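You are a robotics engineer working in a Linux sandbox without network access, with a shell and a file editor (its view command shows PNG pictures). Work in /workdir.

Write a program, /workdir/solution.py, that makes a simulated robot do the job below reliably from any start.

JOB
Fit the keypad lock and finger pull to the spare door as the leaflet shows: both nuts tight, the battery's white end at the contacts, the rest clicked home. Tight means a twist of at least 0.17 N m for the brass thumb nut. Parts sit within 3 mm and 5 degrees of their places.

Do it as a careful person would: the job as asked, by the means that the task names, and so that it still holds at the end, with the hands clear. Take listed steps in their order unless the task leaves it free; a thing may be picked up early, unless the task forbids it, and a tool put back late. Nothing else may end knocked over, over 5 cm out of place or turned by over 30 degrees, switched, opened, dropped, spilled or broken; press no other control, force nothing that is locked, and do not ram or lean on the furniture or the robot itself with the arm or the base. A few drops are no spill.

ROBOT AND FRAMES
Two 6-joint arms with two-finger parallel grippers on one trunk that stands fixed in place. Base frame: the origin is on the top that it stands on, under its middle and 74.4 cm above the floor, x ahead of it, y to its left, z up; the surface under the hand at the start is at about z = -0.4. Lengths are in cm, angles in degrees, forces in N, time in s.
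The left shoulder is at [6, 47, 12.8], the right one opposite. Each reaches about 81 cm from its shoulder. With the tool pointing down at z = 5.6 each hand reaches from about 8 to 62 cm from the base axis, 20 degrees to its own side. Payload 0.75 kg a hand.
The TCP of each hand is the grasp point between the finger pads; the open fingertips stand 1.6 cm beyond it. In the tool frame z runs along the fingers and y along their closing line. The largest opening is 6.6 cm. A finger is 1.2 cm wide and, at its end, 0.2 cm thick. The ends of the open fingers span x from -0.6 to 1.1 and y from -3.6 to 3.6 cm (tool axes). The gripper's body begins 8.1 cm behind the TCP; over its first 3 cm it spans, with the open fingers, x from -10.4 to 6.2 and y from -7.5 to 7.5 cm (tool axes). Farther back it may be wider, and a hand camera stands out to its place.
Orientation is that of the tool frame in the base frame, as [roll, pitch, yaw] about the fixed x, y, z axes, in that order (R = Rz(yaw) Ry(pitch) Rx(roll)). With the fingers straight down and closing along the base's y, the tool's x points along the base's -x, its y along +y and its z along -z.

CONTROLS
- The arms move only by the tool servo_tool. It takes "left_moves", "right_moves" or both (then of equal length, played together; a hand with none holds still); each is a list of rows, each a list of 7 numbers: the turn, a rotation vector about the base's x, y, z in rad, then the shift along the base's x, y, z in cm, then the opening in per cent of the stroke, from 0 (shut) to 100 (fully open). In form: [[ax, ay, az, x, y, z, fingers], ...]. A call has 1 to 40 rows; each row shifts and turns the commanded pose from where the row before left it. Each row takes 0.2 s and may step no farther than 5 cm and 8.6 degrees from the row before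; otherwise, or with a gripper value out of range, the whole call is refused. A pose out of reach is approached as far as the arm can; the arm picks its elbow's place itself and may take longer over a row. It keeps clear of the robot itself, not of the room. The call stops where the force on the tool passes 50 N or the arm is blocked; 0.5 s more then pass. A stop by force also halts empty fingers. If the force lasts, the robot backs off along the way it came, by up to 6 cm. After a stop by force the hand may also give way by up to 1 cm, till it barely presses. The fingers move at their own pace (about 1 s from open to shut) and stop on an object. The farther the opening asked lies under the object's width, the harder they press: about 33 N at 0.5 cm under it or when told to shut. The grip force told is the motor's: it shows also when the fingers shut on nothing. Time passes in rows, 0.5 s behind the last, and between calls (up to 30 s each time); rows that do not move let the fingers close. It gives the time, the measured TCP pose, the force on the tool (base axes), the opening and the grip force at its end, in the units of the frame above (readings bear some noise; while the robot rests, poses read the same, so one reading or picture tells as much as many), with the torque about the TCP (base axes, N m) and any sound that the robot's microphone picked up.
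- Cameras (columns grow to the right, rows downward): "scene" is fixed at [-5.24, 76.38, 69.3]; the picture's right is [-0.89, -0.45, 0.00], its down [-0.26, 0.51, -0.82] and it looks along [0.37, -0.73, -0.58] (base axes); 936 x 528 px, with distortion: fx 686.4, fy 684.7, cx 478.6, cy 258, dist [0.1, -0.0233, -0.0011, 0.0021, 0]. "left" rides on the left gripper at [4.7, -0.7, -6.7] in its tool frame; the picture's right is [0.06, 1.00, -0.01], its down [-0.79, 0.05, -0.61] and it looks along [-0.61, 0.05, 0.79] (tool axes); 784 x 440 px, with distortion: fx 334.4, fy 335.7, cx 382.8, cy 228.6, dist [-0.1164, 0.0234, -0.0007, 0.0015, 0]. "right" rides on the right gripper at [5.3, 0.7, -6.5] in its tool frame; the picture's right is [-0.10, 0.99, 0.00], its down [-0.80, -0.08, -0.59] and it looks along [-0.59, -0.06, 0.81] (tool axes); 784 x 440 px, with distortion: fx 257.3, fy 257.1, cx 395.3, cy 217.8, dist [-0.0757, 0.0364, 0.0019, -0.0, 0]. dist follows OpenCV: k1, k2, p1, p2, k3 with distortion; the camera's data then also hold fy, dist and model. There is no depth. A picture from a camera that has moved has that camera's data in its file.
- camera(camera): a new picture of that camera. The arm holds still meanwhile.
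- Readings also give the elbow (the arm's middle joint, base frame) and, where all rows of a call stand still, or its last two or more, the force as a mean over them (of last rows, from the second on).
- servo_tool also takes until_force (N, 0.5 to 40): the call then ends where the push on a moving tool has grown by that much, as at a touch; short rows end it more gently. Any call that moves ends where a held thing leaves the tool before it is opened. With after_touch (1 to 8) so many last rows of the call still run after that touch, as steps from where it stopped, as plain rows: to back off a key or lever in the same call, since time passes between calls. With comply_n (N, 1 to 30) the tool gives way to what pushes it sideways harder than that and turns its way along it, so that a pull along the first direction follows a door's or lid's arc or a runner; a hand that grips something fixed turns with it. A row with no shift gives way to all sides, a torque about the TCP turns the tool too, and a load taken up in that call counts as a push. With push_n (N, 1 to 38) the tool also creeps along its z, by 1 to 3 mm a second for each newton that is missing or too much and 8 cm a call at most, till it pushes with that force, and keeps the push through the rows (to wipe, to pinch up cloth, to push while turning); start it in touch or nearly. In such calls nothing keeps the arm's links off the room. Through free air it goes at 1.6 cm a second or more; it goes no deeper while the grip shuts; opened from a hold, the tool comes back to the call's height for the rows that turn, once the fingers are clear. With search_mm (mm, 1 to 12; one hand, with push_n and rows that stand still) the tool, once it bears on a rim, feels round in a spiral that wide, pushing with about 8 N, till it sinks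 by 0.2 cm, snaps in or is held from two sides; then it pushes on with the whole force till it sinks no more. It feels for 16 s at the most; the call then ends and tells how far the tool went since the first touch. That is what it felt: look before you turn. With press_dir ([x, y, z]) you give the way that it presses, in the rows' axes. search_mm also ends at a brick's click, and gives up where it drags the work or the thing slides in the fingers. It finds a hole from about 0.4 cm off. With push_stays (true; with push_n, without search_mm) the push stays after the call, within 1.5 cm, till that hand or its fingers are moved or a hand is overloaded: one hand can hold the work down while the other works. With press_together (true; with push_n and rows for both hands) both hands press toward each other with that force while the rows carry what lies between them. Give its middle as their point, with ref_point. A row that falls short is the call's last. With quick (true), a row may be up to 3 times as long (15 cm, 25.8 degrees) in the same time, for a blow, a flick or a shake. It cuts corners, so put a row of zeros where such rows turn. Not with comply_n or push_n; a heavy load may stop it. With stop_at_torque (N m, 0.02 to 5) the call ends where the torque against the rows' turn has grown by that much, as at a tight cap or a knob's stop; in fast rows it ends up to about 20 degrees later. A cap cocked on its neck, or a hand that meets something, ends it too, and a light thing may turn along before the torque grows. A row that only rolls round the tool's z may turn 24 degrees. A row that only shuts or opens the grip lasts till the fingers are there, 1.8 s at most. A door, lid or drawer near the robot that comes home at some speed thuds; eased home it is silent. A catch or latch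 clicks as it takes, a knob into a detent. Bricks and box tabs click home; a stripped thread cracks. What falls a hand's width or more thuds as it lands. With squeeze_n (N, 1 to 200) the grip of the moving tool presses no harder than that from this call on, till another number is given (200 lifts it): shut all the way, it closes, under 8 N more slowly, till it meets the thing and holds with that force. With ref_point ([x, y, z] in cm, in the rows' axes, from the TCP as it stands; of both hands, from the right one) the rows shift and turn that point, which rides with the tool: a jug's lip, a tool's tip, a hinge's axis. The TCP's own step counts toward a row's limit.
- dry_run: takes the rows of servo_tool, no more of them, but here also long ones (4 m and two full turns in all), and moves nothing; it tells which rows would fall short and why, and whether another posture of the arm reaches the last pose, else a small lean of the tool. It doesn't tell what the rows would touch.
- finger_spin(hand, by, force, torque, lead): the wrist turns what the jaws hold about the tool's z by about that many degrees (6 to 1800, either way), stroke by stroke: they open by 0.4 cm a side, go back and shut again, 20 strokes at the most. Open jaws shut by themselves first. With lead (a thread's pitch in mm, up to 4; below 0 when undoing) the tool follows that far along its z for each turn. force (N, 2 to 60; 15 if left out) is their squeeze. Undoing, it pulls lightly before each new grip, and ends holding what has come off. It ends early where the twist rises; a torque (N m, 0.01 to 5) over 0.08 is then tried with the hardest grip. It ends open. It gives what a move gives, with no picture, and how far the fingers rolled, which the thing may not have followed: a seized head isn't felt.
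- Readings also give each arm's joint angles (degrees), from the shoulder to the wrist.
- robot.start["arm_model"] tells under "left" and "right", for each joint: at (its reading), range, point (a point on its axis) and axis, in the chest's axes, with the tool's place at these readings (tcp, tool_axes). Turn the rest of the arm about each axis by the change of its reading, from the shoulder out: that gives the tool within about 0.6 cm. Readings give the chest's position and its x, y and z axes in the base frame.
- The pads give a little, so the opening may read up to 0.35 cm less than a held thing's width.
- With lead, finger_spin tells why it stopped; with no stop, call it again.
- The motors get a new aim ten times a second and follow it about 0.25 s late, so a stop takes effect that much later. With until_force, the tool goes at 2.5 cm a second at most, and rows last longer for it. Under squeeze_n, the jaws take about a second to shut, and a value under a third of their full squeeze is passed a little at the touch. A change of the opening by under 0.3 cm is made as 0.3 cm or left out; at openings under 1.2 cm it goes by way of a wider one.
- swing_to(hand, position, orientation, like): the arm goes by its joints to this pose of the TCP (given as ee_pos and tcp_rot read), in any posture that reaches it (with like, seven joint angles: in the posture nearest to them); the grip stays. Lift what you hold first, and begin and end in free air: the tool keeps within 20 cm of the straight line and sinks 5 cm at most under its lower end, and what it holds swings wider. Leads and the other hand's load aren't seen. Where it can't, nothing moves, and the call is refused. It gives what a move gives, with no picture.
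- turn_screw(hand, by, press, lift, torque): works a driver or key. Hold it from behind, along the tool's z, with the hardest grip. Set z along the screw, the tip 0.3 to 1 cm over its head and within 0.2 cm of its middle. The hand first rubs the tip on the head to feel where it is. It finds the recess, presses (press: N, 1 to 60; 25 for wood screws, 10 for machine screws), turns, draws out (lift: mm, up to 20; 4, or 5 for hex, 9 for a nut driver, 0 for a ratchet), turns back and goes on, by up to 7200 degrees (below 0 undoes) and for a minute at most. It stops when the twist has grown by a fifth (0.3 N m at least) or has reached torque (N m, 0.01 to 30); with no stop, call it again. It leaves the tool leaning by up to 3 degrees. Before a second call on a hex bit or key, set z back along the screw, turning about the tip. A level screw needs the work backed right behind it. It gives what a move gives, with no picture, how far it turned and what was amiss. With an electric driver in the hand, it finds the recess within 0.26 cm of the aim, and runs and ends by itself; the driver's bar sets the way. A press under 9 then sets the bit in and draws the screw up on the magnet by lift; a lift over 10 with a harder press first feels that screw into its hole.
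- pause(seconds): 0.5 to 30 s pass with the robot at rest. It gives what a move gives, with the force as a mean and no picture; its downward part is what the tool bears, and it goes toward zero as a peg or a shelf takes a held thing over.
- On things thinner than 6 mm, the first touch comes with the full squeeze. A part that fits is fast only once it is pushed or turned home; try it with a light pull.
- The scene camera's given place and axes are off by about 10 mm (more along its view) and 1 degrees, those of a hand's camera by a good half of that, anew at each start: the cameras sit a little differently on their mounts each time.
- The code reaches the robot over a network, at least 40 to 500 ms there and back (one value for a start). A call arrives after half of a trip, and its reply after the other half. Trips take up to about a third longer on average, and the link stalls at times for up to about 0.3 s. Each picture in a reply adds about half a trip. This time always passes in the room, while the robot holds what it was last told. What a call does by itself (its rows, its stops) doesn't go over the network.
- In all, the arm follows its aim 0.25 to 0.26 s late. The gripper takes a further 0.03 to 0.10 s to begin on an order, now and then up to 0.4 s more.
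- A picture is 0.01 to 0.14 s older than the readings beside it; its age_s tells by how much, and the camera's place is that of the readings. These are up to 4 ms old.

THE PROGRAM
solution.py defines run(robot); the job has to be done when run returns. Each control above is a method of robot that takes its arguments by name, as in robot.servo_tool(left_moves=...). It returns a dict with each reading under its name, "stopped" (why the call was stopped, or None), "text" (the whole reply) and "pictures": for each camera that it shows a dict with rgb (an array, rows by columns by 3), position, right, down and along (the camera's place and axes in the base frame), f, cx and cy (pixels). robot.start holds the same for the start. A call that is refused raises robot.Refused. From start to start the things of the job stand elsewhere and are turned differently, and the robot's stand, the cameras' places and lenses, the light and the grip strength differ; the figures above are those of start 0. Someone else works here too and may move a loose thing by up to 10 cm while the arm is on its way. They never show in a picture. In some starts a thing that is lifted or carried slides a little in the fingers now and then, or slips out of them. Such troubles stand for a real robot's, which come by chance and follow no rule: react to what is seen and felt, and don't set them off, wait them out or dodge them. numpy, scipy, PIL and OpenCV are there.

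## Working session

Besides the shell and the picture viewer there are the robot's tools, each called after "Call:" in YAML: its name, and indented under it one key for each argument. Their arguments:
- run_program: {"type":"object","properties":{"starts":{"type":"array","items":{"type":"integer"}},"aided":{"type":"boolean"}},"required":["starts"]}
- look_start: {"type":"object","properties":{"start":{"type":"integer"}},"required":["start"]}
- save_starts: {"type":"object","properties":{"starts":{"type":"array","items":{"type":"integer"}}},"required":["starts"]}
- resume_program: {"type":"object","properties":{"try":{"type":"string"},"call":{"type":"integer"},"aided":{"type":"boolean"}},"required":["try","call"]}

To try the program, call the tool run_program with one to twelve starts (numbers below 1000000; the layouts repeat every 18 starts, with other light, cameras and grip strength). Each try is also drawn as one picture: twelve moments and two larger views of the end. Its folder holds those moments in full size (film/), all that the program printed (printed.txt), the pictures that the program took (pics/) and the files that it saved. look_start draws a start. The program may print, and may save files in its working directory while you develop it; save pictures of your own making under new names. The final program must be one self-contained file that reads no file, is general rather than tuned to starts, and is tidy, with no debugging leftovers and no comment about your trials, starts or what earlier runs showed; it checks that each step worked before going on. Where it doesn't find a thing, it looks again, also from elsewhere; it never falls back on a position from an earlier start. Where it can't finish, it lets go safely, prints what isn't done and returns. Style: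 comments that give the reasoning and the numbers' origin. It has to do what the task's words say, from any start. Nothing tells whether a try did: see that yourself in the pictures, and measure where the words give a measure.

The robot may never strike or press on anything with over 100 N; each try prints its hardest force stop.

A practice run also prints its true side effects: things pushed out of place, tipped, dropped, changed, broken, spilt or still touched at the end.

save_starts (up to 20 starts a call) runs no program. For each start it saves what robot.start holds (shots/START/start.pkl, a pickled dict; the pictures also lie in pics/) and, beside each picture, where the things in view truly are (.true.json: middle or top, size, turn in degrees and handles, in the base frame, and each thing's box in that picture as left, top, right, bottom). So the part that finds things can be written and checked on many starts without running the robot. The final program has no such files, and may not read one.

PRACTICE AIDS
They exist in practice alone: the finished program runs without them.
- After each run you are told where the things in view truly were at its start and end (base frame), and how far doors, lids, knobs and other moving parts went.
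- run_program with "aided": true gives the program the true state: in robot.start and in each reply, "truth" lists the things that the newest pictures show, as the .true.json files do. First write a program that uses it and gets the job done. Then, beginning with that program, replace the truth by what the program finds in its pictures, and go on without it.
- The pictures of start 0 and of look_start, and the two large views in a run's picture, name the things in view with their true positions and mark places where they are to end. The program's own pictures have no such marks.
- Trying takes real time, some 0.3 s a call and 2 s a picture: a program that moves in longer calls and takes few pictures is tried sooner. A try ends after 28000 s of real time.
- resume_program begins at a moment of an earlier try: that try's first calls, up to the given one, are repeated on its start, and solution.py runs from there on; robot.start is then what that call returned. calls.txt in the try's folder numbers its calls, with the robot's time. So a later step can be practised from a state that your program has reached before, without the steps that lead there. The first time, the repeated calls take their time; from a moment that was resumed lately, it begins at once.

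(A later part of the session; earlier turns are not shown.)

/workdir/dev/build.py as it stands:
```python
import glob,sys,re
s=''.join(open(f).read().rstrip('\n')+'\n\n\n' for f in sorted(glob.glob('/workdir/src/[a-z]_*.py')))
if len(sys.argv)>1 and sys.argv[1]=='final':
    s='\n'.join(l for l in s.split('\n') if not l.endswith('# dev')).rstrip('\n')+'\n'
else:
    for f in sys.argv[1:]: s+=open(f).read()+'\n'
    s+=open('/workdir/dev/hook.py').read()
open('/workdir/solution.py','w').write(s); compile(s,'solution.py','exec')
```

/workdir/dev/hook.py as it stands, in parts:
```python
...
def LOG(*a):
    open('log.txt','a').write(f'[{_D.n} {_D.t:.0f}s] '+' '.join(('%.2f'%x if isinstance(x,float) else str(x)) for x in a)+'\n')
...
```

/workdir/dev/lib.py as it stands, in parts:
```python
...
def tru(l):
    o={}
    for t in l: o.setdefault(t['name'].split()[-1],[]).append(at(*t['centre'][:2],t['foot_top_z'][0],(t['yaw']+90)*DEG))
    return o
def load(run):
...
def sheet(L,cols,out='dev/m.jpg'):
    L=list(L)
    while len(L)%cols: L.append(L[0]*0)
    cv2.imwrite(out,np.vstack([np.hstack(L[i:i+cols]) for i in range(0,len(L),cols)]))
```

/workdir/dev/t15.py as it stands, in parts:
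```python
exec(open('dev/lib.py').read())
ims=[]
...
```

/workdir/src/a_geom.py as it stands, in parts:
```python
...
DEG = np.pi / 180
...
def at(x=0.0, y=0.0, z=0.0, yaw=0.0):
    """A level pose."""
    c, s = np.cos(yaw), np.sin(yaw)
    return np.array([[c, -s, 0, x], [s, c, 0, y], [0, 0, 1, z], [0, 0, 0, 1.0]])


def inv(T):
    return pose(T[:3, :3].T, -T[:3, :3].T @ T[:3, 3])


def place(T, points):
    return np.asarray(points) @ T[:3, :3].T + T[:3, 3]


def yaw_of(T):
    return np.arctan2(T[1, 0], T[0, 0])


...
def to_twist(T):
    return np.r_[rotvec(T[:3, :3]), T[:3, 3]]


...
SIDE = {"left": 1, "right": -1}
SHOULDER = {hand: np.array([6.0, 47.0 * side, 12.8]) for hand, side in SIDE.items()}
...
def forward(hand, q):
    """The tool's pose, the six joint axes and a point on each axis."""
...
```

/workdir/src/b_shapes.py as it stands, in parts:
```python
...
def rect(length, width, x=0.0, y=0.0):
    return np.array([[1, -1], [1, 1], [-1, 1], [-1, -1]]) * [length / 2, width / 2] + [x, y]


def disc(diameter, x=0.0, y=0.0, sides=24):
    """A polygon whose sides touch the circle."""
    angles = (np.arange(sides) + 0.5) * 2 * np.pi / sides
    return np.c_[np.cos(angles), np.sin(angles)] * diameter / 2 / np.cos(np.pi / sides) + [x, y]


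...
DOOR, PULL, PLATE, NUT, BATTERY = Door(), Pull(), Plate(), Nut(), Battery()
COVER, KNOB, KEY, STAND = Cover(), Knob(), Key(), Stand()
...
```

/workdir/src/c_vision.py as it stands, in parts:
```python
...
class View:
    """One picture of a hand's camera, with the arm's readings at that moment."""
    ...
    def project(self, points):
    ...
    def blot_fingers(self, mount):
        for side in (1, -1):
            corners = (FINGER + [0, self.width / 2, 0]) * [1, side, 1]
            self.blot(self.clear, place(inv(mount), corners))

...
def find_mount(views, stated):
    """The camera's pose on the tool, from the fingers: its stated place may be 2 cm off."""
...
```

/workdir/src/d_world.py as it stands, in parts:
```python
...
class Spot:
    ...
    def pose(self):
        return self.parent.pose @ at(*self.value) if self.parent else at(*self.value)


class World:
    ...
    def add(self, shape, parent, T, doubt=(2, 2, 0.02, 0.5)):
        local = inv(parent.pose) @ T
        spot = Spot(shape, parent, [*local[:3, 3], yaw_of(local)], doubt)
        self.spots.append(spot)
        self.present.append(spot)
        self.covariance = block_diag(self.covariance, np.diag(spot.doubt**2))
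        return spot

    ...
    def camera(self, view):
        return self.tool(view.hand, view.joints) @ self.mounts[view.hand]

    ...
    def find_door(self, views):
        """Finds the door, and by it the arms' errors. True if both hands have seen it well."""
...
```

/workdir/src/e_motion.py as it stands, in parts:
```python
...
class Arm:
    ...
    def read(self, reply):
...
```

Call:
run_program:
  starts: [3,5,7,8,10,11,12,13,14,17]
  aided: true

```text
start 3: the program ran to its end; ended at 71 s after 46 calls; force stops 0; side effects: none; picture: runs/012_start3/film.png
truly, at the start (base frame, cm): lock plate middle [30.3, 18.4, 1.4], turned -112.0 degrees; blue finger pull middle [36.1, -23.2, 0.2], turned 36.0 degrees; brass thumb nut middle [38.4, 29.9, -0.1], turned 31.0 degrees; brass thumb nut middle [20.6, -29.5, -0.1], turned -79.0 degrees; green block battery middle [12.3, -27.8, 0.1], turned 99.0 degrees; keypad cover middle [20.9, 30.9, 0.7], turned -100.0 degrees; silver lock knob middle [27.4, -23.2, 0.4], turned 105.0 degrees; red master key middle [22.5, -39.5, 1.8], turned 85.0 degrees; keypad lock leaflet middle [61.6, 16.9, 12.2], turned -88.0 degrees; key stand middle [22.5, -39.5, 0.1], turned -95.0 degrees
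truly, at the end (base frame, cm): lock plate middle [30.3, 18.4, 1.4], turned -112.0 degrees; blue finger pull middle [36.1, -23.2, 0.2], turned 36.0 degrees; brass thumb nut middle [38.4, 29.9, -0.1], turned 31.0 degrees; brass thumb nut middle [20.6, -29.5, -0.1], turned -79.0 degrees; green block battery middle [12.3, -27.8, 0.1], turned 99.0 degrees; keypad cover middle [20.9, 30.9, 0.7], turned -100.0 degrees; silver lock knob middle [27.4, -23.2, 0.4], turned 105.0 degrees; red master key middle [22.5, -39.5, 1.8], turned 85.0 degrees; key stand middle [22.5, -39.5, 0.1], turned -95.0 degrees

start 5: the program ran to its end; ended at 88 s after 46 calls; force stops 0; side effects: none; picture: runs/012_start5/film.png
truly, at the start (base frame, cm): lock plate middle [30.2, 33.4, 1.4], turned -141.0 degrees; blue finger pull middle [48.2, -17.2, 0.2], turned -115.0 degrees; brass thumb nut middle [17.9, -18.0, -0.1], turned 38.0 degrees; brass thumb nut middle [16.9, -8.5, -0.1], turned -40.0 degrees; green block battery middle [46.6, 35.1, 0.1], turned 117.0 degrees; keypad cover middle [30.0, 50.5, 0.8], turned 80.0 degrees; silver lock knob middle [37.5, -32.7, 0.5], turned -139.0 degrees; red master key middle [31.4, -27.0, 1.9], turned 102.0 degrees; key stand middle [31.4, -27.0, 0.1], turned -78.0 degrees; keypad lock leaflet middle [64.3, 29.7, 13.3], turned -85.0 degrees
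truly, at the end (base frame, cm): lock plate middle [30.2, 33.4, 1.4], turned -141.0 degrees; blue finger pull middle [48.2, -17.2, 0.2], turned -115.0 degrees; brass thumb nut middle [17.9, -18.0, -0.1], turned 38.0 degrees; brass thumb nut middle [16.9, -8.5, -0.1], turned -40.0 degrees; green block battery middle [46.6, 35.1, 0.1], turned 117.0 degrees; keypad cover middle [30.0, 50.5, 0.8], turned 80.0 degrees; silver lock knob middle [37.5, -32.7, 0.5], turned -139.0 degrees; red master key middle [31.4, -27.0, 1.9], turned 102.0 degrees; key stand middle [31.4, -27.0, 0.1], turned -78.0 degrees; keypad lock leaflet middle [64.3, 29.7, 13.3], turned -85.0 degrees

start 7: the program ran to its end; ended at 70 s after 46 calls; force stops 0; side effects: none; picture: runs/012_start7/film.png
truly, at the start (base frame, cm): lock plate middle [38.8, 14.2, 2.2], turned 41.0 degrees; blue finger pull middle [33.0, -32.0, 1.0], turned -144.0 degrees; brass thumb nut middle [4.6, -19.3, 0.7], turned -79.0 degrees; brass thumb nut middle [14.9, -33.7, 0.7], turned 77.0 degrees; green block battery middle [25.8, -41.9, 0.9], turned -27.0 degrees; keypad cover middle [33.3, 36.1, 1.6], turned -39.0 degrees; silver lock knob middle [46.3, 30.9, 1.3], turned 122.0 degrees; red master key middle [41.8, -43.0, 2.7], turned 92.0 degrees; key stand middle [41.8, -43.0, 0.9], turned -88.0 degrees; keypad lock leaflet middle [65.1, 17.3, 13.2], turned -90.0 degrees
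truly, at the end (base frame, cm): lock plate middle [38.8, 14.2, 2.2], turned 41.0 degrees; blue finger pull middle [33.0, -32.0, 1.0], turned -144.0 degrees; brass thumb nut middle [4.6, -19.3, 0.7], turned -79.0 degrees; brass thumb nut middle [14.9, -33.7, 0.7], turned 77.0 degrees; green block battery middle [25.8, -41.9, 0.9], turned -27.0 degrees; keypad cover middle [33.3, 36.1, 1.6], turned -39.0 degrees; silver lock knob middle [46.3, 30.9, 1.3], turned 122.0 degrees; red master key middle [41.8, -43.0, 2.7], turned 92.0 degrees; key stand middle [41.8, -43.0, 0.9], turned -88.0 degrees

start 8: the program ran to its end; ended at 74 s after 46 calls; force stops 0; side effects: none; picture: runs/012_start8/film.png
truly, at the start (base frame, cm): lock plate middle [39.3, 25.0, 2.2], turned -101.0 degrees; blue finger pull middle [32.2, -25.1, 1.0], turned -91.0 degrees; brass thumb nut middle [2.2, -17.8, 0.7], turned 104.0 degrees; brass thumb nut middle [14.0, -25.9, 0.7], turned 22.0 degrees; green block battery middle [11.7, -15.0, 0.8], turned 0.0 degrees; keypad cover middle [19.9, 30.3, 1.5], turned -35.0 degrees; silver lock knob middle [51.0, 33.6, 1.2], turned 10.0 degrees; red master key middle [32.5, -40.7, 2.6], turned 91.0 degrees; key stand middle [32.5, -40.7, 0.9], turned -94.0 degrees; keypad lock leaflet middle [70.5, 13.5, 13.6], turned -97.0 degrees
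truly, at the end (base frame, cm): lock plate middle [39.3, 25.0, 2.2], turned -101.0 degrees; blue finger pull middle [32.2, -25.1, 1.0], turned -91.0 degrees; brass thumb nut middle [2.2, -17.8, 0.7], turned 104.0 degrees; brass thumb nut middle [14.0, -25.9, 0.7], turned 22.0 degrees; green block battery middle [11.7, -15.0, 0.8], turned 0.0 degrees; keypad cover middle [19.9, 30.3, 1.5], turned -35.0 degrees; silver lock knob middle [51.0, 33.6, 1.2], turned 10.0 degrees; red master key middle [32.5, -40.7, 2.6], turned 91.0 degrees; key stand middle [32.5, -40.7, 0.9], turned -94.0 degrees

start 10: the program ran to its end; ended at 70 s after 46 calls; force stops 0; side effects: none; picture: runs/012_start10/film.png
truly, at the start (base frame, cm): lock plate middle [27.5, 20.3, 1.5], turned -132.0 degrees; blue finger pull middle [39.8, -27.7, 0.3], turned 129.0 degrees; brass thumb nut middle [15.1, -14.8, 0.0], turned 157.0 degrees; brass thumb nut middle [27.2, -29.5, 0.0], turned -110.0 degrees; green block battery middle [42.1, 18.5, 0.2], turned 0.0 degrees; keypad cover middle [24.7, 33.6, 0.8], turned 79.0 degrees; silver lock knob middle [16.2, -0.2, 0.5], turned 119.0 degrees; red master key middle [34.1, -38.6, 1.9], turned 107.0 degrees; key stand middle [34.1, -38.6, 0.2], turned -73.0 degrees; keypad lock leaflet middle [62.2, 19.4, 12.5], turned -72.0 degrees
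truly, at the end (base frame, cm): lock plate middle [27.5, 20.3, 1.5], turned -132.0 degrees; blue finger pull middle [39.8, -27.7, 0.3], turned 129.0 degrees; brass thumb nut middle [15.1, -14.8, 0.0], turned 157.0 degrees; brass thumb nut middle [27.2, -29.5, 0.0], turned -110.0 degrees; green block battery middle [42.1, 18.5, 0.2], turned 0.0 degrees; keypad cover middle [24.7, 33.6, 0.8], turned 79.0 degrees; silver lock knob middle [16.2, -0.2, 0.5], turned 119.0 degrees; red master key middle [34.1, -38.6, 1.9], turned 107.0 degrees; key stand middle [34.1, -38.6, 0.2], turned -73.0 degrees; keypad lock leaflet middle [62.2, 19.4, 12.5], turned -72.0 degrees

start 11: the program ran to its end; ended at 82 s after 46 calls; force stops 0; side effects: none; picture: runs/012_start11/film.png
truly, at the start (base frame, cm): lock plate middle [27.4, 23.8, 1.9], turned -117.0 degrees; blue finger pull middle [30.9, -26.3, 0.7], turned -53.0 degrees; brass thumb nut middle [21.8, -34.9, 0.4], turned -30.0 degrees; brass thumb nut middle [16.8, -36.7, 0.4], turned 158.0 degrees; green block battery middle [47.9, 22.1, 0.6], turned 99.0 degrees; keypad cover middle [42.6, 31.4, 1.3], turned -105.0 degrees; silver lock knob middle [10.3, -17.2, 1.0], turned -107.0 degrees; red master key middle [35.3, -39.4, 2.4], turned 109.0 degrees; key stand middle [35.3, -39.4, 0.6], turned -65.0 degrees; keypad lock leaflet middle [68.0, 24.0, 12.4], turned -91.0 degrees
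truly, at the end (base frame, cm): lock plate middle [27.4, 23.8, 1.9], turned -117.0 degrees; blue finger pull middle [30.9, -26.3, 0.7], turned -53.0 degrees; brass thumb nut middle [21.8, -34.9, 0.4], turned -30.0 degrees; brass thumb nut middle [16.8, -36.7, 0.4], turned 158.0 degrees; green block battery middle [47.9, 22.1, 0.6], turned 99.0 degrees; keypad cover middle [42.6, 31.4, 1.3], turned -105.0 degrees; silver lock knob middle [10.3, -17.2, 1.0], turned -107.0 degrees; red master key middle [35.3, -39.4, 2.4], turned 109.0 degrees; key stand middle [35.3, -39.4, 0.6], turned -65.0 degrees

start 12: the program ran to its end; ended at 69 s after 46 calls; force stops 0; side effects: none; picture: runs/012_start12/film.png
truly, at the start (base frame, cm): lock plate middle [33.6, 28.5, 1.4], turned 11.0 degrees; blue finger pull middle [51.1, -24.3, 0.2], turned 56.0 degrees; brass thumb nut middle [9.7, -13.9, -0.1], turned 50.0 degrees; brass thumb nut middle [35.7, -26.8, -0.1], turned 147.0 degrees; green block battery middle [33.9, -16.7, 0.1], turned -23.0 degrees; keypad cover middle [40.5, 51.6, 0.7], turned -62.0 degrees; silver lock knob middle [45.8, 32.6, 0.4], turned 163.0 degrees; red master key middle [23.4, -32.1, 1.8], turned 132.0 degrees; key stand middle [23.4, -32.1, 0.1], turned -48.0 degrees; keypad lock leaflet middle [65.5, 16.6, 13.4], turned -87.0 degrees
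truly, at the end (base frame, cm): lock plate middle [33.6, 28.5, 1.4], turned 11.0 degrees; blue finger pull middle [51.1, -24.3, 0.2], turned 56.0 degrees; brass thumb nut middle [9.7, -13.9, -0.1], turned 50.0 degrees; brass thumb nut middle [35.7, -26.8, -0.1], turned 147.0 degrees; green block battery middle [33.9, -16.7, 0.1], turned -23.0 degrees; keypad cover middle [40.5, 51.6, 0.7], turned -62.0 degrees; silver lock knob middle [45.8, 32.6, 0.4], turned 163.0 degrees; red master key middle [23.4, -32.1, 1.8], turned 132.0 degrees; key stand middle [23.4, -32.1, 0.1], turned -48.0 degrees

start 13: the program ran to its end; ended at 77 s after 46 calls; force stops 0; side effects: none; picture: runs/012_start13/film.png
truly, at the start (base frame, cm): lock plate middle [35.0, 24.1, 1.6], turned 22.0 degrees; blue finger pull middle [40.4, -38.3, 0.4], turned 22.0 degrees; brass thumb nut middle [20.2, -19.4, 0.1], turned 154.0 degrees; brass thumb nut middle [35.5, -31.2, 0.1], turned 25.0 degrees; green block battery middle [36.2, -22.7, 0.2], turned 166.0 degrees; keypad cover middle [43.2, 44.0, 0.9], turned -147.0 degrees; silver lock knob middle [53.6, 23.1, 0.6], turned -125.0 degrees; red master key middle [26.8, -40.6, 2.0], turned 72.0 degrees; key stand middle [26.8, -40.6, 0.3], turned -108.0 degrees; keypad lock leaflet middle [72.2, 10.0, 13.3], turned -99.0 degrees
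truly, at the end (base frame, cm): lock plate middle [35.0, 24.1, 1.6], turned 22.0 degrees; blue finger pull middle [40.4, -38.3, 0.4], turned 22.0 degrees; brass thumb nut middle [20.2, -19.4, 0.1], turned 154.0 degrees; brass thumb nut middle [35.5, -31.2, 0.1], turned 25.0 degrees; green block battery middle [36.2, -22.7, 0.2], turned 166.0 degrees; keypad cover middle [43.2, 44.0, 0.9], turned -147.0 degrees; silver lock knob middle [53.6, 23.1, 0.6], turned -125.0 degrees; red master key middle [26.8, -40.6, 2.0], turned 72.0 degrees; key stand middle [26.8, -40.6, 0.3], turned -108.0 degrees

start 14: the program ran to its end; ended at 71 s after 46 calls; force stops 0; side effects: none; picture: runs/012_start14/film.png
truly, at the start (base frame, cm): lock plate middle [37.9, 25.7, 2.1], turned 152.0 degrees; blue finger pull middle [37.7, -27.4, 0.9], turned -32.0 degrees; brass thumb nut middle [29.7, -38.5, 0.6], turned -154.0 degrees; brass thumb nut middle [16.1, -27.0, 0.6], turned 180.0 degrees; green block battery middle [26.6, -26.9, 0.8], turned -171.0 degrees; keypad cover middle [17.0, 33.3, 1.5], turned 95.0 degrees; silver lock knob middle [47.5, 25.4, 1.2], turned -78.0 degrees; red master key middle [42.8, -40.7, 2.6], turned 46.0 degrees; key stand middle [42.8, -40.7, 0.8], turned -134.0 degrees; keypad lock leaflet middle [69.3, 18.9, 13.7], turned -91.0 degrees
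truly, at the end (base frame, cm): lock plate middle [37.9, 25.7, 2.1], turned 152.0 degrees; blue finger pull middle [37.7, -27.4, 0.9], turned -32.0 degrees; brass thumb nut middle [29.7, -38.5, 0.6], turned -154.0 degrees; brass thumb nut middle [16.1, -27.0, 0.6], turned 180.0 degrees; green block battery middle [26.6, -26.9, 0.8], turned -171.0 degrees; keypad cover middle [17.0, 33.3, 1.5], turned 95.0 degrees; silver lock knob middle [47.5, 25.4, 1.2], turned -78.0 degrees; red master key middle [42.8, -40.7, 2.6], turned 46.0 degrees; key stand middle [42.8, -40.7, 0.8], turned -134.0 degrees

start 17: the program ran to its end; ended at 88 s after 46 calls; force stops 0; side effects: none; picture: runs/012_start17/film.png
truly, at the start (base frame, cm): lock plate middle [20.5, 22.0, 2.2], turned -84.0 degrees; blue finger pull middle [49.2, -24.0, 1.0], turned 83.0 degrees; brass thumb nut middle [28.1, -29.1, 0.7], turned 39.0 degrees; brass thumb nut middle [21.4, -27.1, 0.7], turned -126.0 degrees; green block battery middle [33.3, 18.7, 0.9], turned -1.0 degrees; keypad cover middle [15.8, 35.2, 1.5], turned -63.0 degrees; silver lock knob middle [32.8, -25.0, 1.2], turned 148.0 degrees; red master key middle [41.8, -42.1, 2.6], turned 110.0 degrees; keypad lock leaflet middle [59.5, 28.0, 13.0], turned -75.0 degrees; key stand middle [41.8, -42.1, 0.9], turned -70.0 degrees
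truly, at the end (base frame, cm): lock plate middle [20.5, 22.0, 2.2], turned -84.0 degrees; blue finger pull middle [49.2, -24.0, 1.0], turned 83.0 degrees; brass thumb nut middle [28.1, -29.1, 0.7], turned 39.0 degrees; brass thumb nut middle [21.4, -27.1, 0.7], turned -126.0 degrees; green block battery middle [33.3, 18.7, 0.9], turned -1.0 degrees; keypad cover middle [15.8, 35.2, 1.5], turned -63.0 degrees; silver lock knob middle [32.8, -25.0, 1.2], turned 148.0 degrees; red master key middle [41.8, -42.1, 2.6], turned 110.0 degrees; key stand middle [41.8, -42.1, 0.9], turned -70.0 degrees; keypad lock leaflet middle [59.5, 28.0, 13.0], turned -75.0 degrees
```

```bash
cd /workdir
for d in runs/012_*; do echo $d $(cat $d/log.txt | cut -d']' -f2- | cut -c1-150); done
cat > dev/layouts.py <<'E'
import json,re
DOORS={0:(35.0,0.9,.25),1:(35.93,-.36,-.02),2:(32.72,.42,-.21),4:(31,6.9,.087),6:(36.07,-6.42,-.13),9:(37.44,-4.65,-.14),15:(37.9,.55,-.02)}
for d in glob.glob('/workdir/runs/012_*'):
    m=re.search(r'True \[(.*?)\]',open(d+'/log.txt').read())
    if m: v=list(map(float,m[1].split())); DOORS[int(d.split('start')[1])]=(v[0],v[1],v[3])
SH=dict(cover=COVER,pull=PULL,plate=PLATE,stand=STAND,key=KEY,battery=BATTERY,nut=NUT,knob=KNOB)
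def layout(s):
    th={}
    for f in glob.glob(f'/workdir/shots/{s}/pics/*.true.json'):
        for t in json.load(open(f))['things']: th[t['name'],tuple(t['centre'])]=t
    for f in glob.glob(f'/workdir/runs/012_start{s}/dev.pkl'):
        for v in pickle.load(open(f,'rb'))['views']:
            for t in v['truth']: th[t['name'],tuple(t['centre'])]=t
    T=tru(th.values()); W=World(); W.bench.value[2]=T['pull'][0][2,3]; x,y,a=DOORS[s]; W.door=W.add(DOOR,W.bench,W.bench.pose@at(x,y,4,a))
    for k,sh in SH.items():
        for O in T.get(k,[]): W.add(sh,W.bench,O)
    return W,T
E
python - <<'E'
exec(open('dev/lib.py').read()); exec(open('dev/layouts.py').read())
L=[]
for s in sorted(DOORS):
    if s==2: continue
    W,T=layout(s); im=np.full((330,480,3),255,np.uint8); px=lambda p:np.c_[(60-p[:,1])*4,(75-p[:,0])*4].astype(np.int32)
    for sp in W.present:
        for poly,lo,hi in sp.shape.solids+(DOOR.studs+[(DOOR.slot,0,0)] if sp.shape is DOOR else []): cv2.polylines(im,[px(place(sp.pose,np.c_[poly,poly[:,0]*0]))],True,{DOOR:(150,150,150),PLATE:(200,0,200),BATTERY:(0,150,0),PULL:(255,0,0),NUT:(0,150,220),KEY:(0,0,255)}.get(sp.shape,(0,0,0)))
    for O in T.get('leaflet',[]): cv2.polylines(im,[px(place(O,np.c_[rect(42.7,19.6)[:,::-1],np.zeros(4)]))],True,(0,200,200)); print(s,(inv(W.door.pose)@O)[:2,3],round(yaw_of(inv(W.door.pose)@O)/DEG),end=';')
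    for h in SIDE: c=tuple(px(SHOULDER[h][None])[0].tolist()); cv2.circle(im,c,59*4,(150,220,150)); cv2.circle(im,c,8*4,0)
    cv2.circle(im,(240,300),20,0); cv2.putText(im,str(s),(2,14),0,.5,(0,0,255)); cv2.rectangle(im,(0,0),(479,329),0); L.append(im)
sheet(L,4)
E
```

```text
runs/012_start10 left 0.99 right 0.97 True [37.4 0.69 4. 0.04] -0.66 12 cpu 4.88
runs/012_start11 left 0.97 right 1.00 True [37.1 0.9 4. 0.01] -0.43 14 cpu 4.81
runs/012_start12 left 0.99 right 0.99 True [37.28 9.94 4. 0.07] -0.88 14 cpu 4.74
runs/012_start13 left 0.99 right 0.97 True [40.58 2.62 4. -0.13] -0.40 14 cpu 5.02
runs/012_start14 left 0.98 right 0.98 True [37.82 6.74 4. -0.03] -0.23 13 cpu 5.18
runs/012_start17 left 0.98 right 0.99 True [33.08 2.32 4. 0.24] -0.25 14 cpu 5.03
runs/012_start3 left 0.97 right 0.98 True [31.98 4.61 4. -0. ] -1.09 14 cpu 5.13
runs/012_start5 left 1.00 right 1.00 True [36.75 10.92 4. 0.08] -1.02 11 cpu 4.64
runs/012_start7 left 0.99 right 0.98 True [35.63 -4.72 4. -0.05] -0.15 14 cpu 5.43
runs/012_start8 left 0.98 right 0.99 True [36.19 1.63 4. -0.11] -0.50 14 cpu 4.91
0 [30.71 24.88] 1;1 [29.9  23.66] 0;3 [29.62 12.29] 2;4 [31.27 22.47] -2;5 [28.96 16.52] 0;6 [30.93  8.2 ] -3;7 [28.33 23.47] 3;8 [32.8  15.56] -1;10 [25.53 17.7 ] 16;11 [31.13 22.79] -2;12 [28.62  4.67] -1;13 [30.4  11.42] -2;14 [31.1 13.1] 1;15 [29.21  9.94] 2;17 [31.77 18.66] 1;
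```

View /workdir/dev/m.jpg

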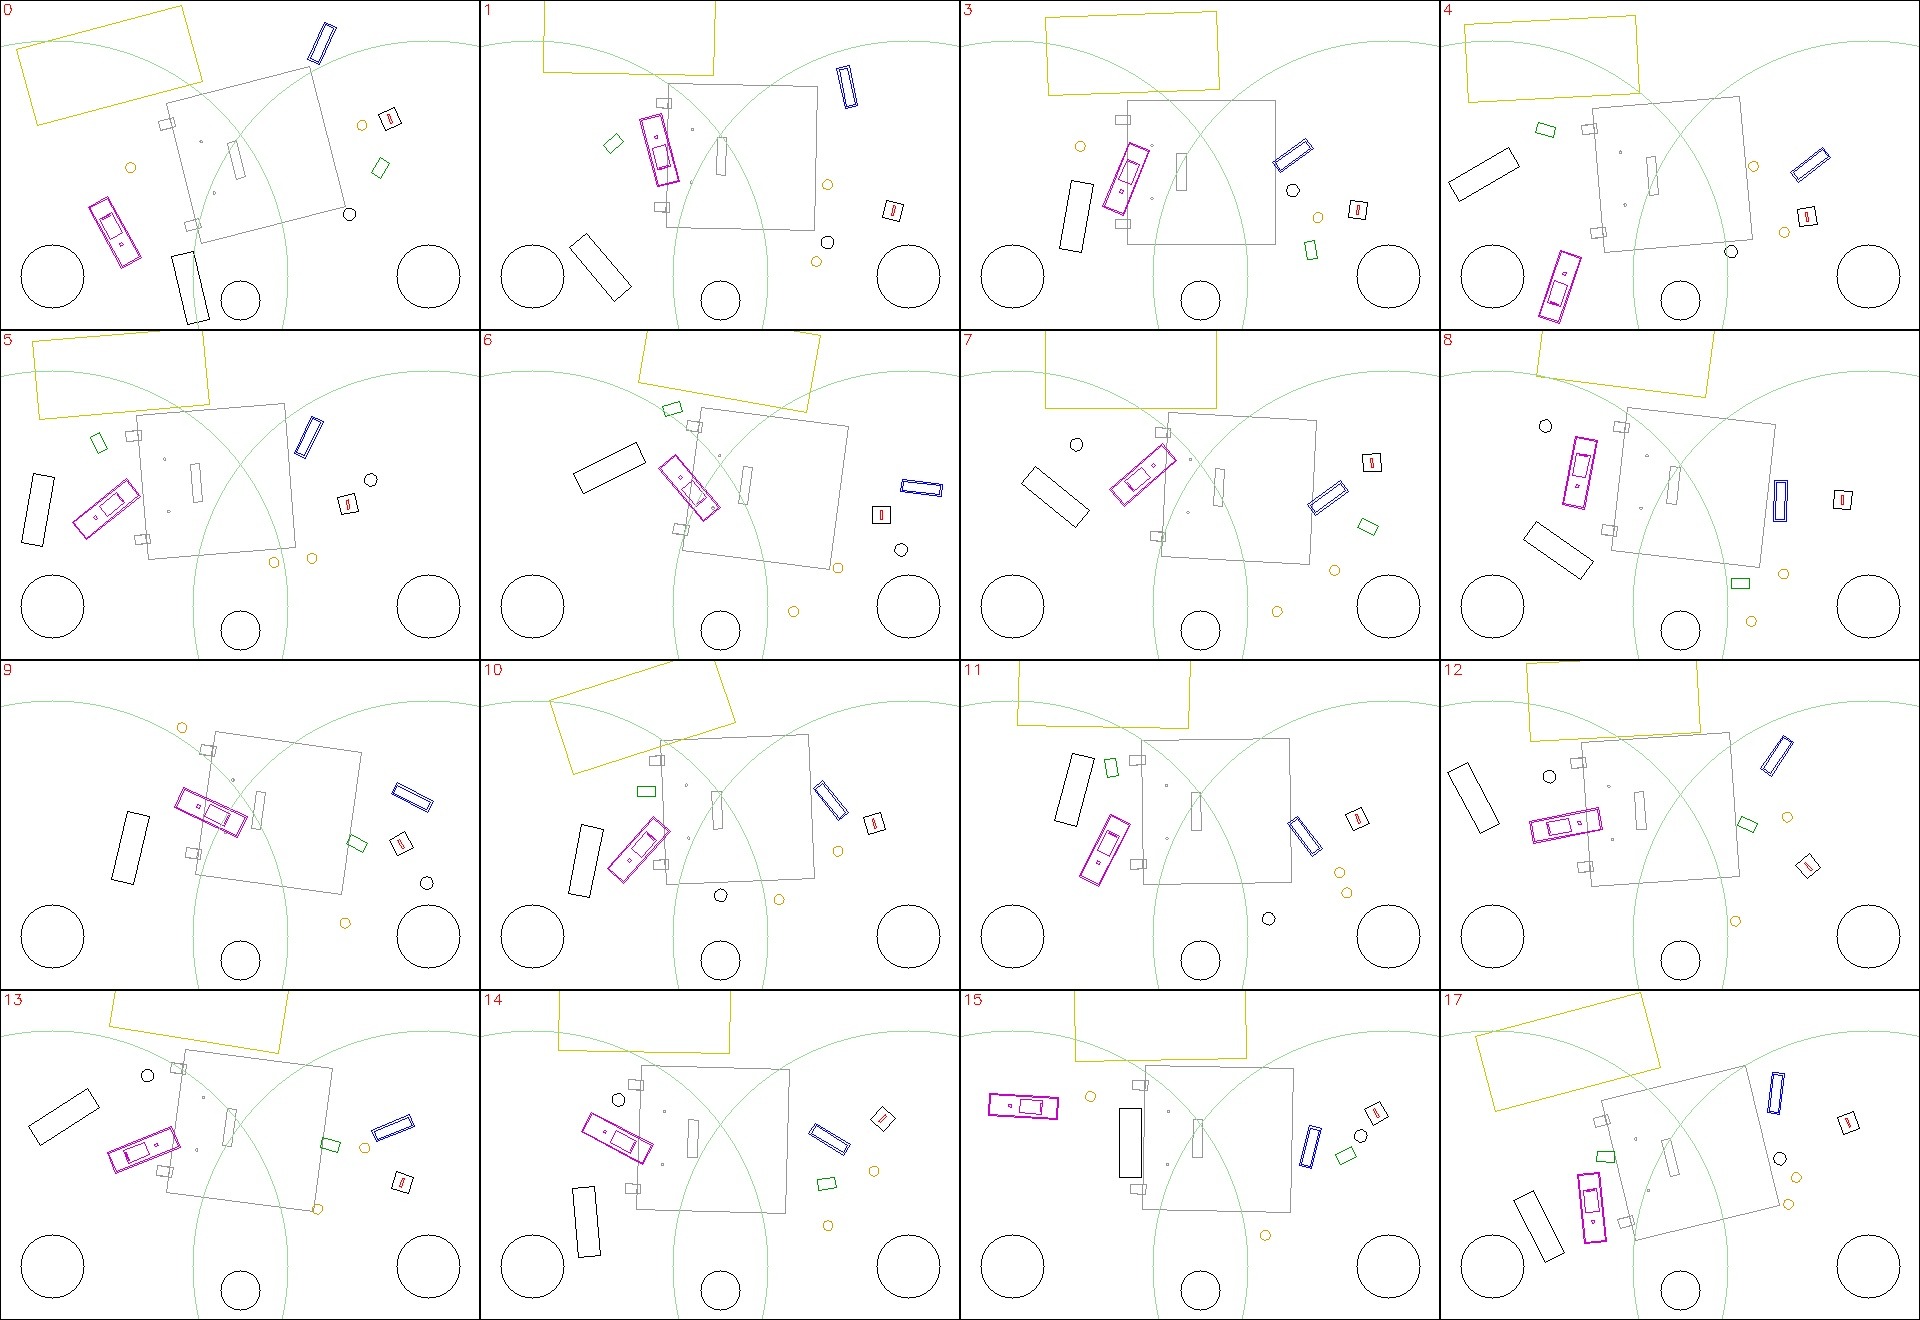

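```bash
cd /workdir && cat >> dev/lib.py <<'E'
SHN={type(s).__name__:s for s in (DOOR,PULL,PLATE,NUT,BATTERY,COVER,KNOB,KEY,STAND)}
def loadd(run,only=None):
    D=pickle.load(open(f'/workdir/runs/{run}/dev.pkl','rb')); out=[]
    for d in D['views']:
        if only is not None and d['n'] not in only: continue
        f=f"/workdir/runs/{run}/pics/{d['n']:03d}_{d['hand']}.png"; im=cv2.imread(f)
        if im is None: continue
        v=View(d['hand'],{**d['lens'],'rgb':im[:,:,::-1]},d['joints'],d['width'],[(SHN[s],g) for s,g in d['holding']]); v.d=d; v.n=d['n']; v.truth=tru(d['truth']); out.append(v)
        if 'mount' in d: v.blot_fingers(d['mount'])
    return out,D['log']
def LOG(*a): print(*['%.2f'%x if isinstance(x,float) else x for x in a])
def TW(T):
    t=to_twist(T); return f'{t[3:]} r{(t[:3]/DEG).round(1)}'
def TRUTH(*a): return ''
def offline(run):
    A,log=loadd(run); W=World(); import json
    for h in SIDE:
        vs=[v for v in A if v.hand==h]; p=vs[0].lens; st=inv(forward(h,vs[0].joints)[0])@pose(np.column_stack([p['right'],p['down'],p['along']]),p['position'])
        W.mounts[h]=inv(find_mount([v for v in vs if v.width>1.5][:4],st).pose)
        for v in vs: v.blot_fingers(W.mounts[h])
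    W.find_door(A[:14]); return W,A
E
python - <<'E'
exec(open('dev/lib.py').read())
W,A=offline('012_start12'); L=[]
def box(im,v,T,poly,lo,hi,c):
    for z in(lo,hi):
        p=np.vstack([np.linspace(a,b,6) for a,b in zip(poly,np.roll(poly,-1,0))]); P=place(inv(W.camera(v))@T,np.c_[p,p[:,0]*0+z])
        if P[:,2].min()>3: cv2.polylines(im,[(v.project(P)*2).astype(np.int32)],True,c,1)
for i in(2,9,11,5,12,7):
    v=A[i]; im=cv2.resize(v.lens['rgb'][:,:,::-1],None,fx=2,fy=2)
    for s in DOOR.blocks+[(rect(3,5,x,-24.3),-4,-1.8) for x in(-13,13)]+[(rect(5,.6,x,-23.85),-1.2,-.3) for x in(-12,12)]: box(im,v,W.door.pose,*s,(0,0,255))
    box(im,v,at(),disc(12),0,5,(0,255,0)); box(im,v,at(),disc(4),5,25,(0,255,0))
    L.append(im[:520,250:1250][::-1,::-1].copy())
sheet(L,2)
E
```

```text
[ WARN:0@0.222] global loadsave.cpp:275 findDecoder imread_('/workdir/runs/012_start12/pics/005_left.png'): can't open/read file: check file path/integrity
[ WARN:0@0.223] global loadsave.cpp:275 findDecoder imread_('/workdir/runs/012_start12/pics/008_left.png'): can't open/read file: check file path/integrity
[ WARN:0@0.223] global loadsave.cpp:275 findDecoder imread_('/workdir/runs/012_start12/pics/011_left.png'): can't open/read file: check file path/integrity
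[ WARN:0@0.223] global loadsave.cpp:275 findDecoder imread_('/workdir/runs/012_start12/pics/014_left.png'): can't open/read file: check file path/integrity
[ WARN:0@0.252] global loadsave.cpp:275 findDecoder imread_('/workdir/runs/012_start12/pics/023_left.png'): can't open/read file: check file path/integrity
[ WARN:0@0.252] global loadsave.cpp:275 findDecoder imread_('/workdir/runs/012_start12/pics/027_right.png'): can't open/read file: check file path/integrity
[ WARN:0@0.252] global loadsave.cpp:275 findDecoder imread_('/workdir/runs/012_start12/pics/030_right.png'): can't open/read file: check file path/integrity
[ WARN:0@0.279] global loadsave.cpp:275 findDecoder imread_('/workdir/runs/012_start12/pics/039_right.png'): can't open/read file: check file path/integrity
[ WARN:0@0.279] global loadsave.cpp:275 findDecoder imread_('/workdir/runs/012_start12/pics/042_right.png'): can't open/read file: check file path/integrity
[ WARN:0@0.279] global loadsave.cpp:275 findDecoder imread_('/workdir/runs/012_start12/pics/045_right.png'): can't open/read file: check file path/integrity
Traceback (most recent call last):
  File "<stdin>", line 9, in <module>
AttributeError: 'NoneType' object has no attribute 'pose'
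```

View /workdir/dev/m.jpg

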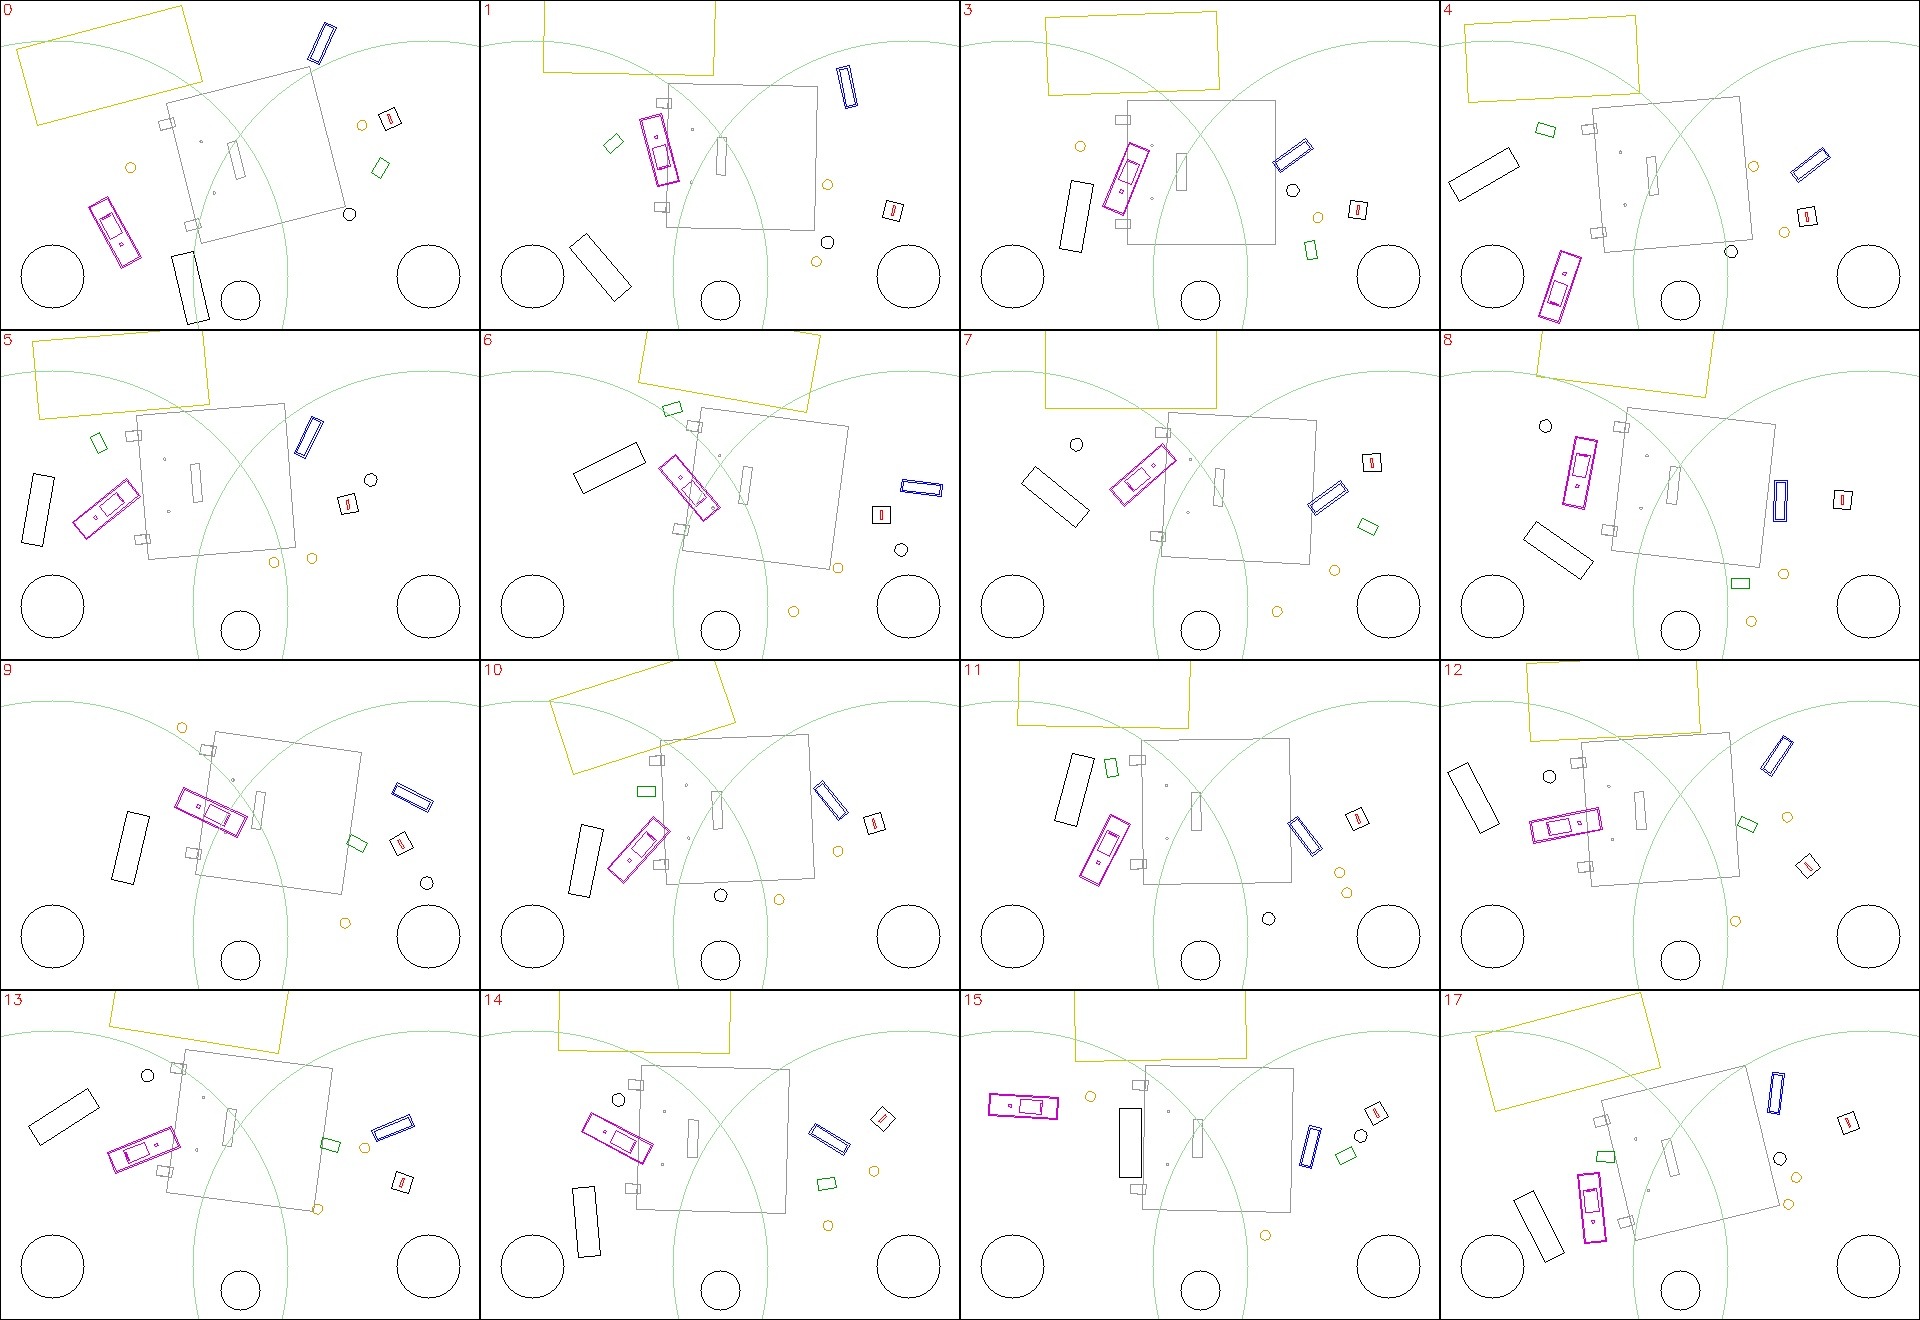

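```bash
cd /workdir && ls runs/012_start12/pics/*.png | xargs -n1 basename | tr '\n' ' '; python - <<'E'
s=open('/workdir/dev/lib.py').read()
s=s.replace('''    for d in D['views']:
''','''    fs=sorted(glob.glob(f'/workdir/runs/{run}/pics/*.png'),key=lambda f:int(f.split('/')[-1].split('_')[0]))[3:]
    for d,f in zip(D['views'],fs):
''').replace('''f=f"/workdir/runs/{run}/pics/{d['n']:03d}_{d['hand']}.png"; im=''','im=')
open('/workdir/dev/lib.py','w').write(s)
E
cat > dev/t16.py <<'E'
exec(open('dev/lib.py').read())
W,A=offline('012_start12'); L=[]
def box(im,v,T,poly,lo,hi,c):
    for z in(lo,hi):
        p=np.vstack([np.linspace(a,b,6) for a,b in zip(poly,np.roll(poly,-1,0))]); P=place(inv(W.camera(v))@T,np.c_[p,p[:,0]*0+z])
        if P[:,2].min()>3: cv2.polylines(im,[(v.project(P)*1.5).astype(np.int32)],True,c,1)
for i in(2,9,11,5,12,13):
    v=A[i]; im=cv2.resize(v.lens['rgb'][:,:,::-1],None,fx=1.5,fy=1.5)
    for s in DOOR.blocks+[(rect(3,5,x,-24.3),-4,-1.8) for x in(-13,13)]+[(rect(5,.6,x,-23.85),-1.2,-.3) for x in(-12,12)]: box(im,v,W.door.pose,*s,(0,0,255))
    box(im,v,at(),disc(12),0,5,(0,255,0)); box(im,v,at(),disc(4),5,25,(0,255,0))
    L.append(im[:400,130:1050][::-1,::-1].copy())
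sheet(L,2)
E
python dev/t16.py
```

```text
000_left.png 000_right.png 000_scene.png 006_left.png 010_left.png 013_left.png 017_left.png 020_left.png 024_left.png 028_left.png 033_right.png 036_right.png 040_right.png 044_right.png 047_right.png 051_right.png 055_right.png 
```

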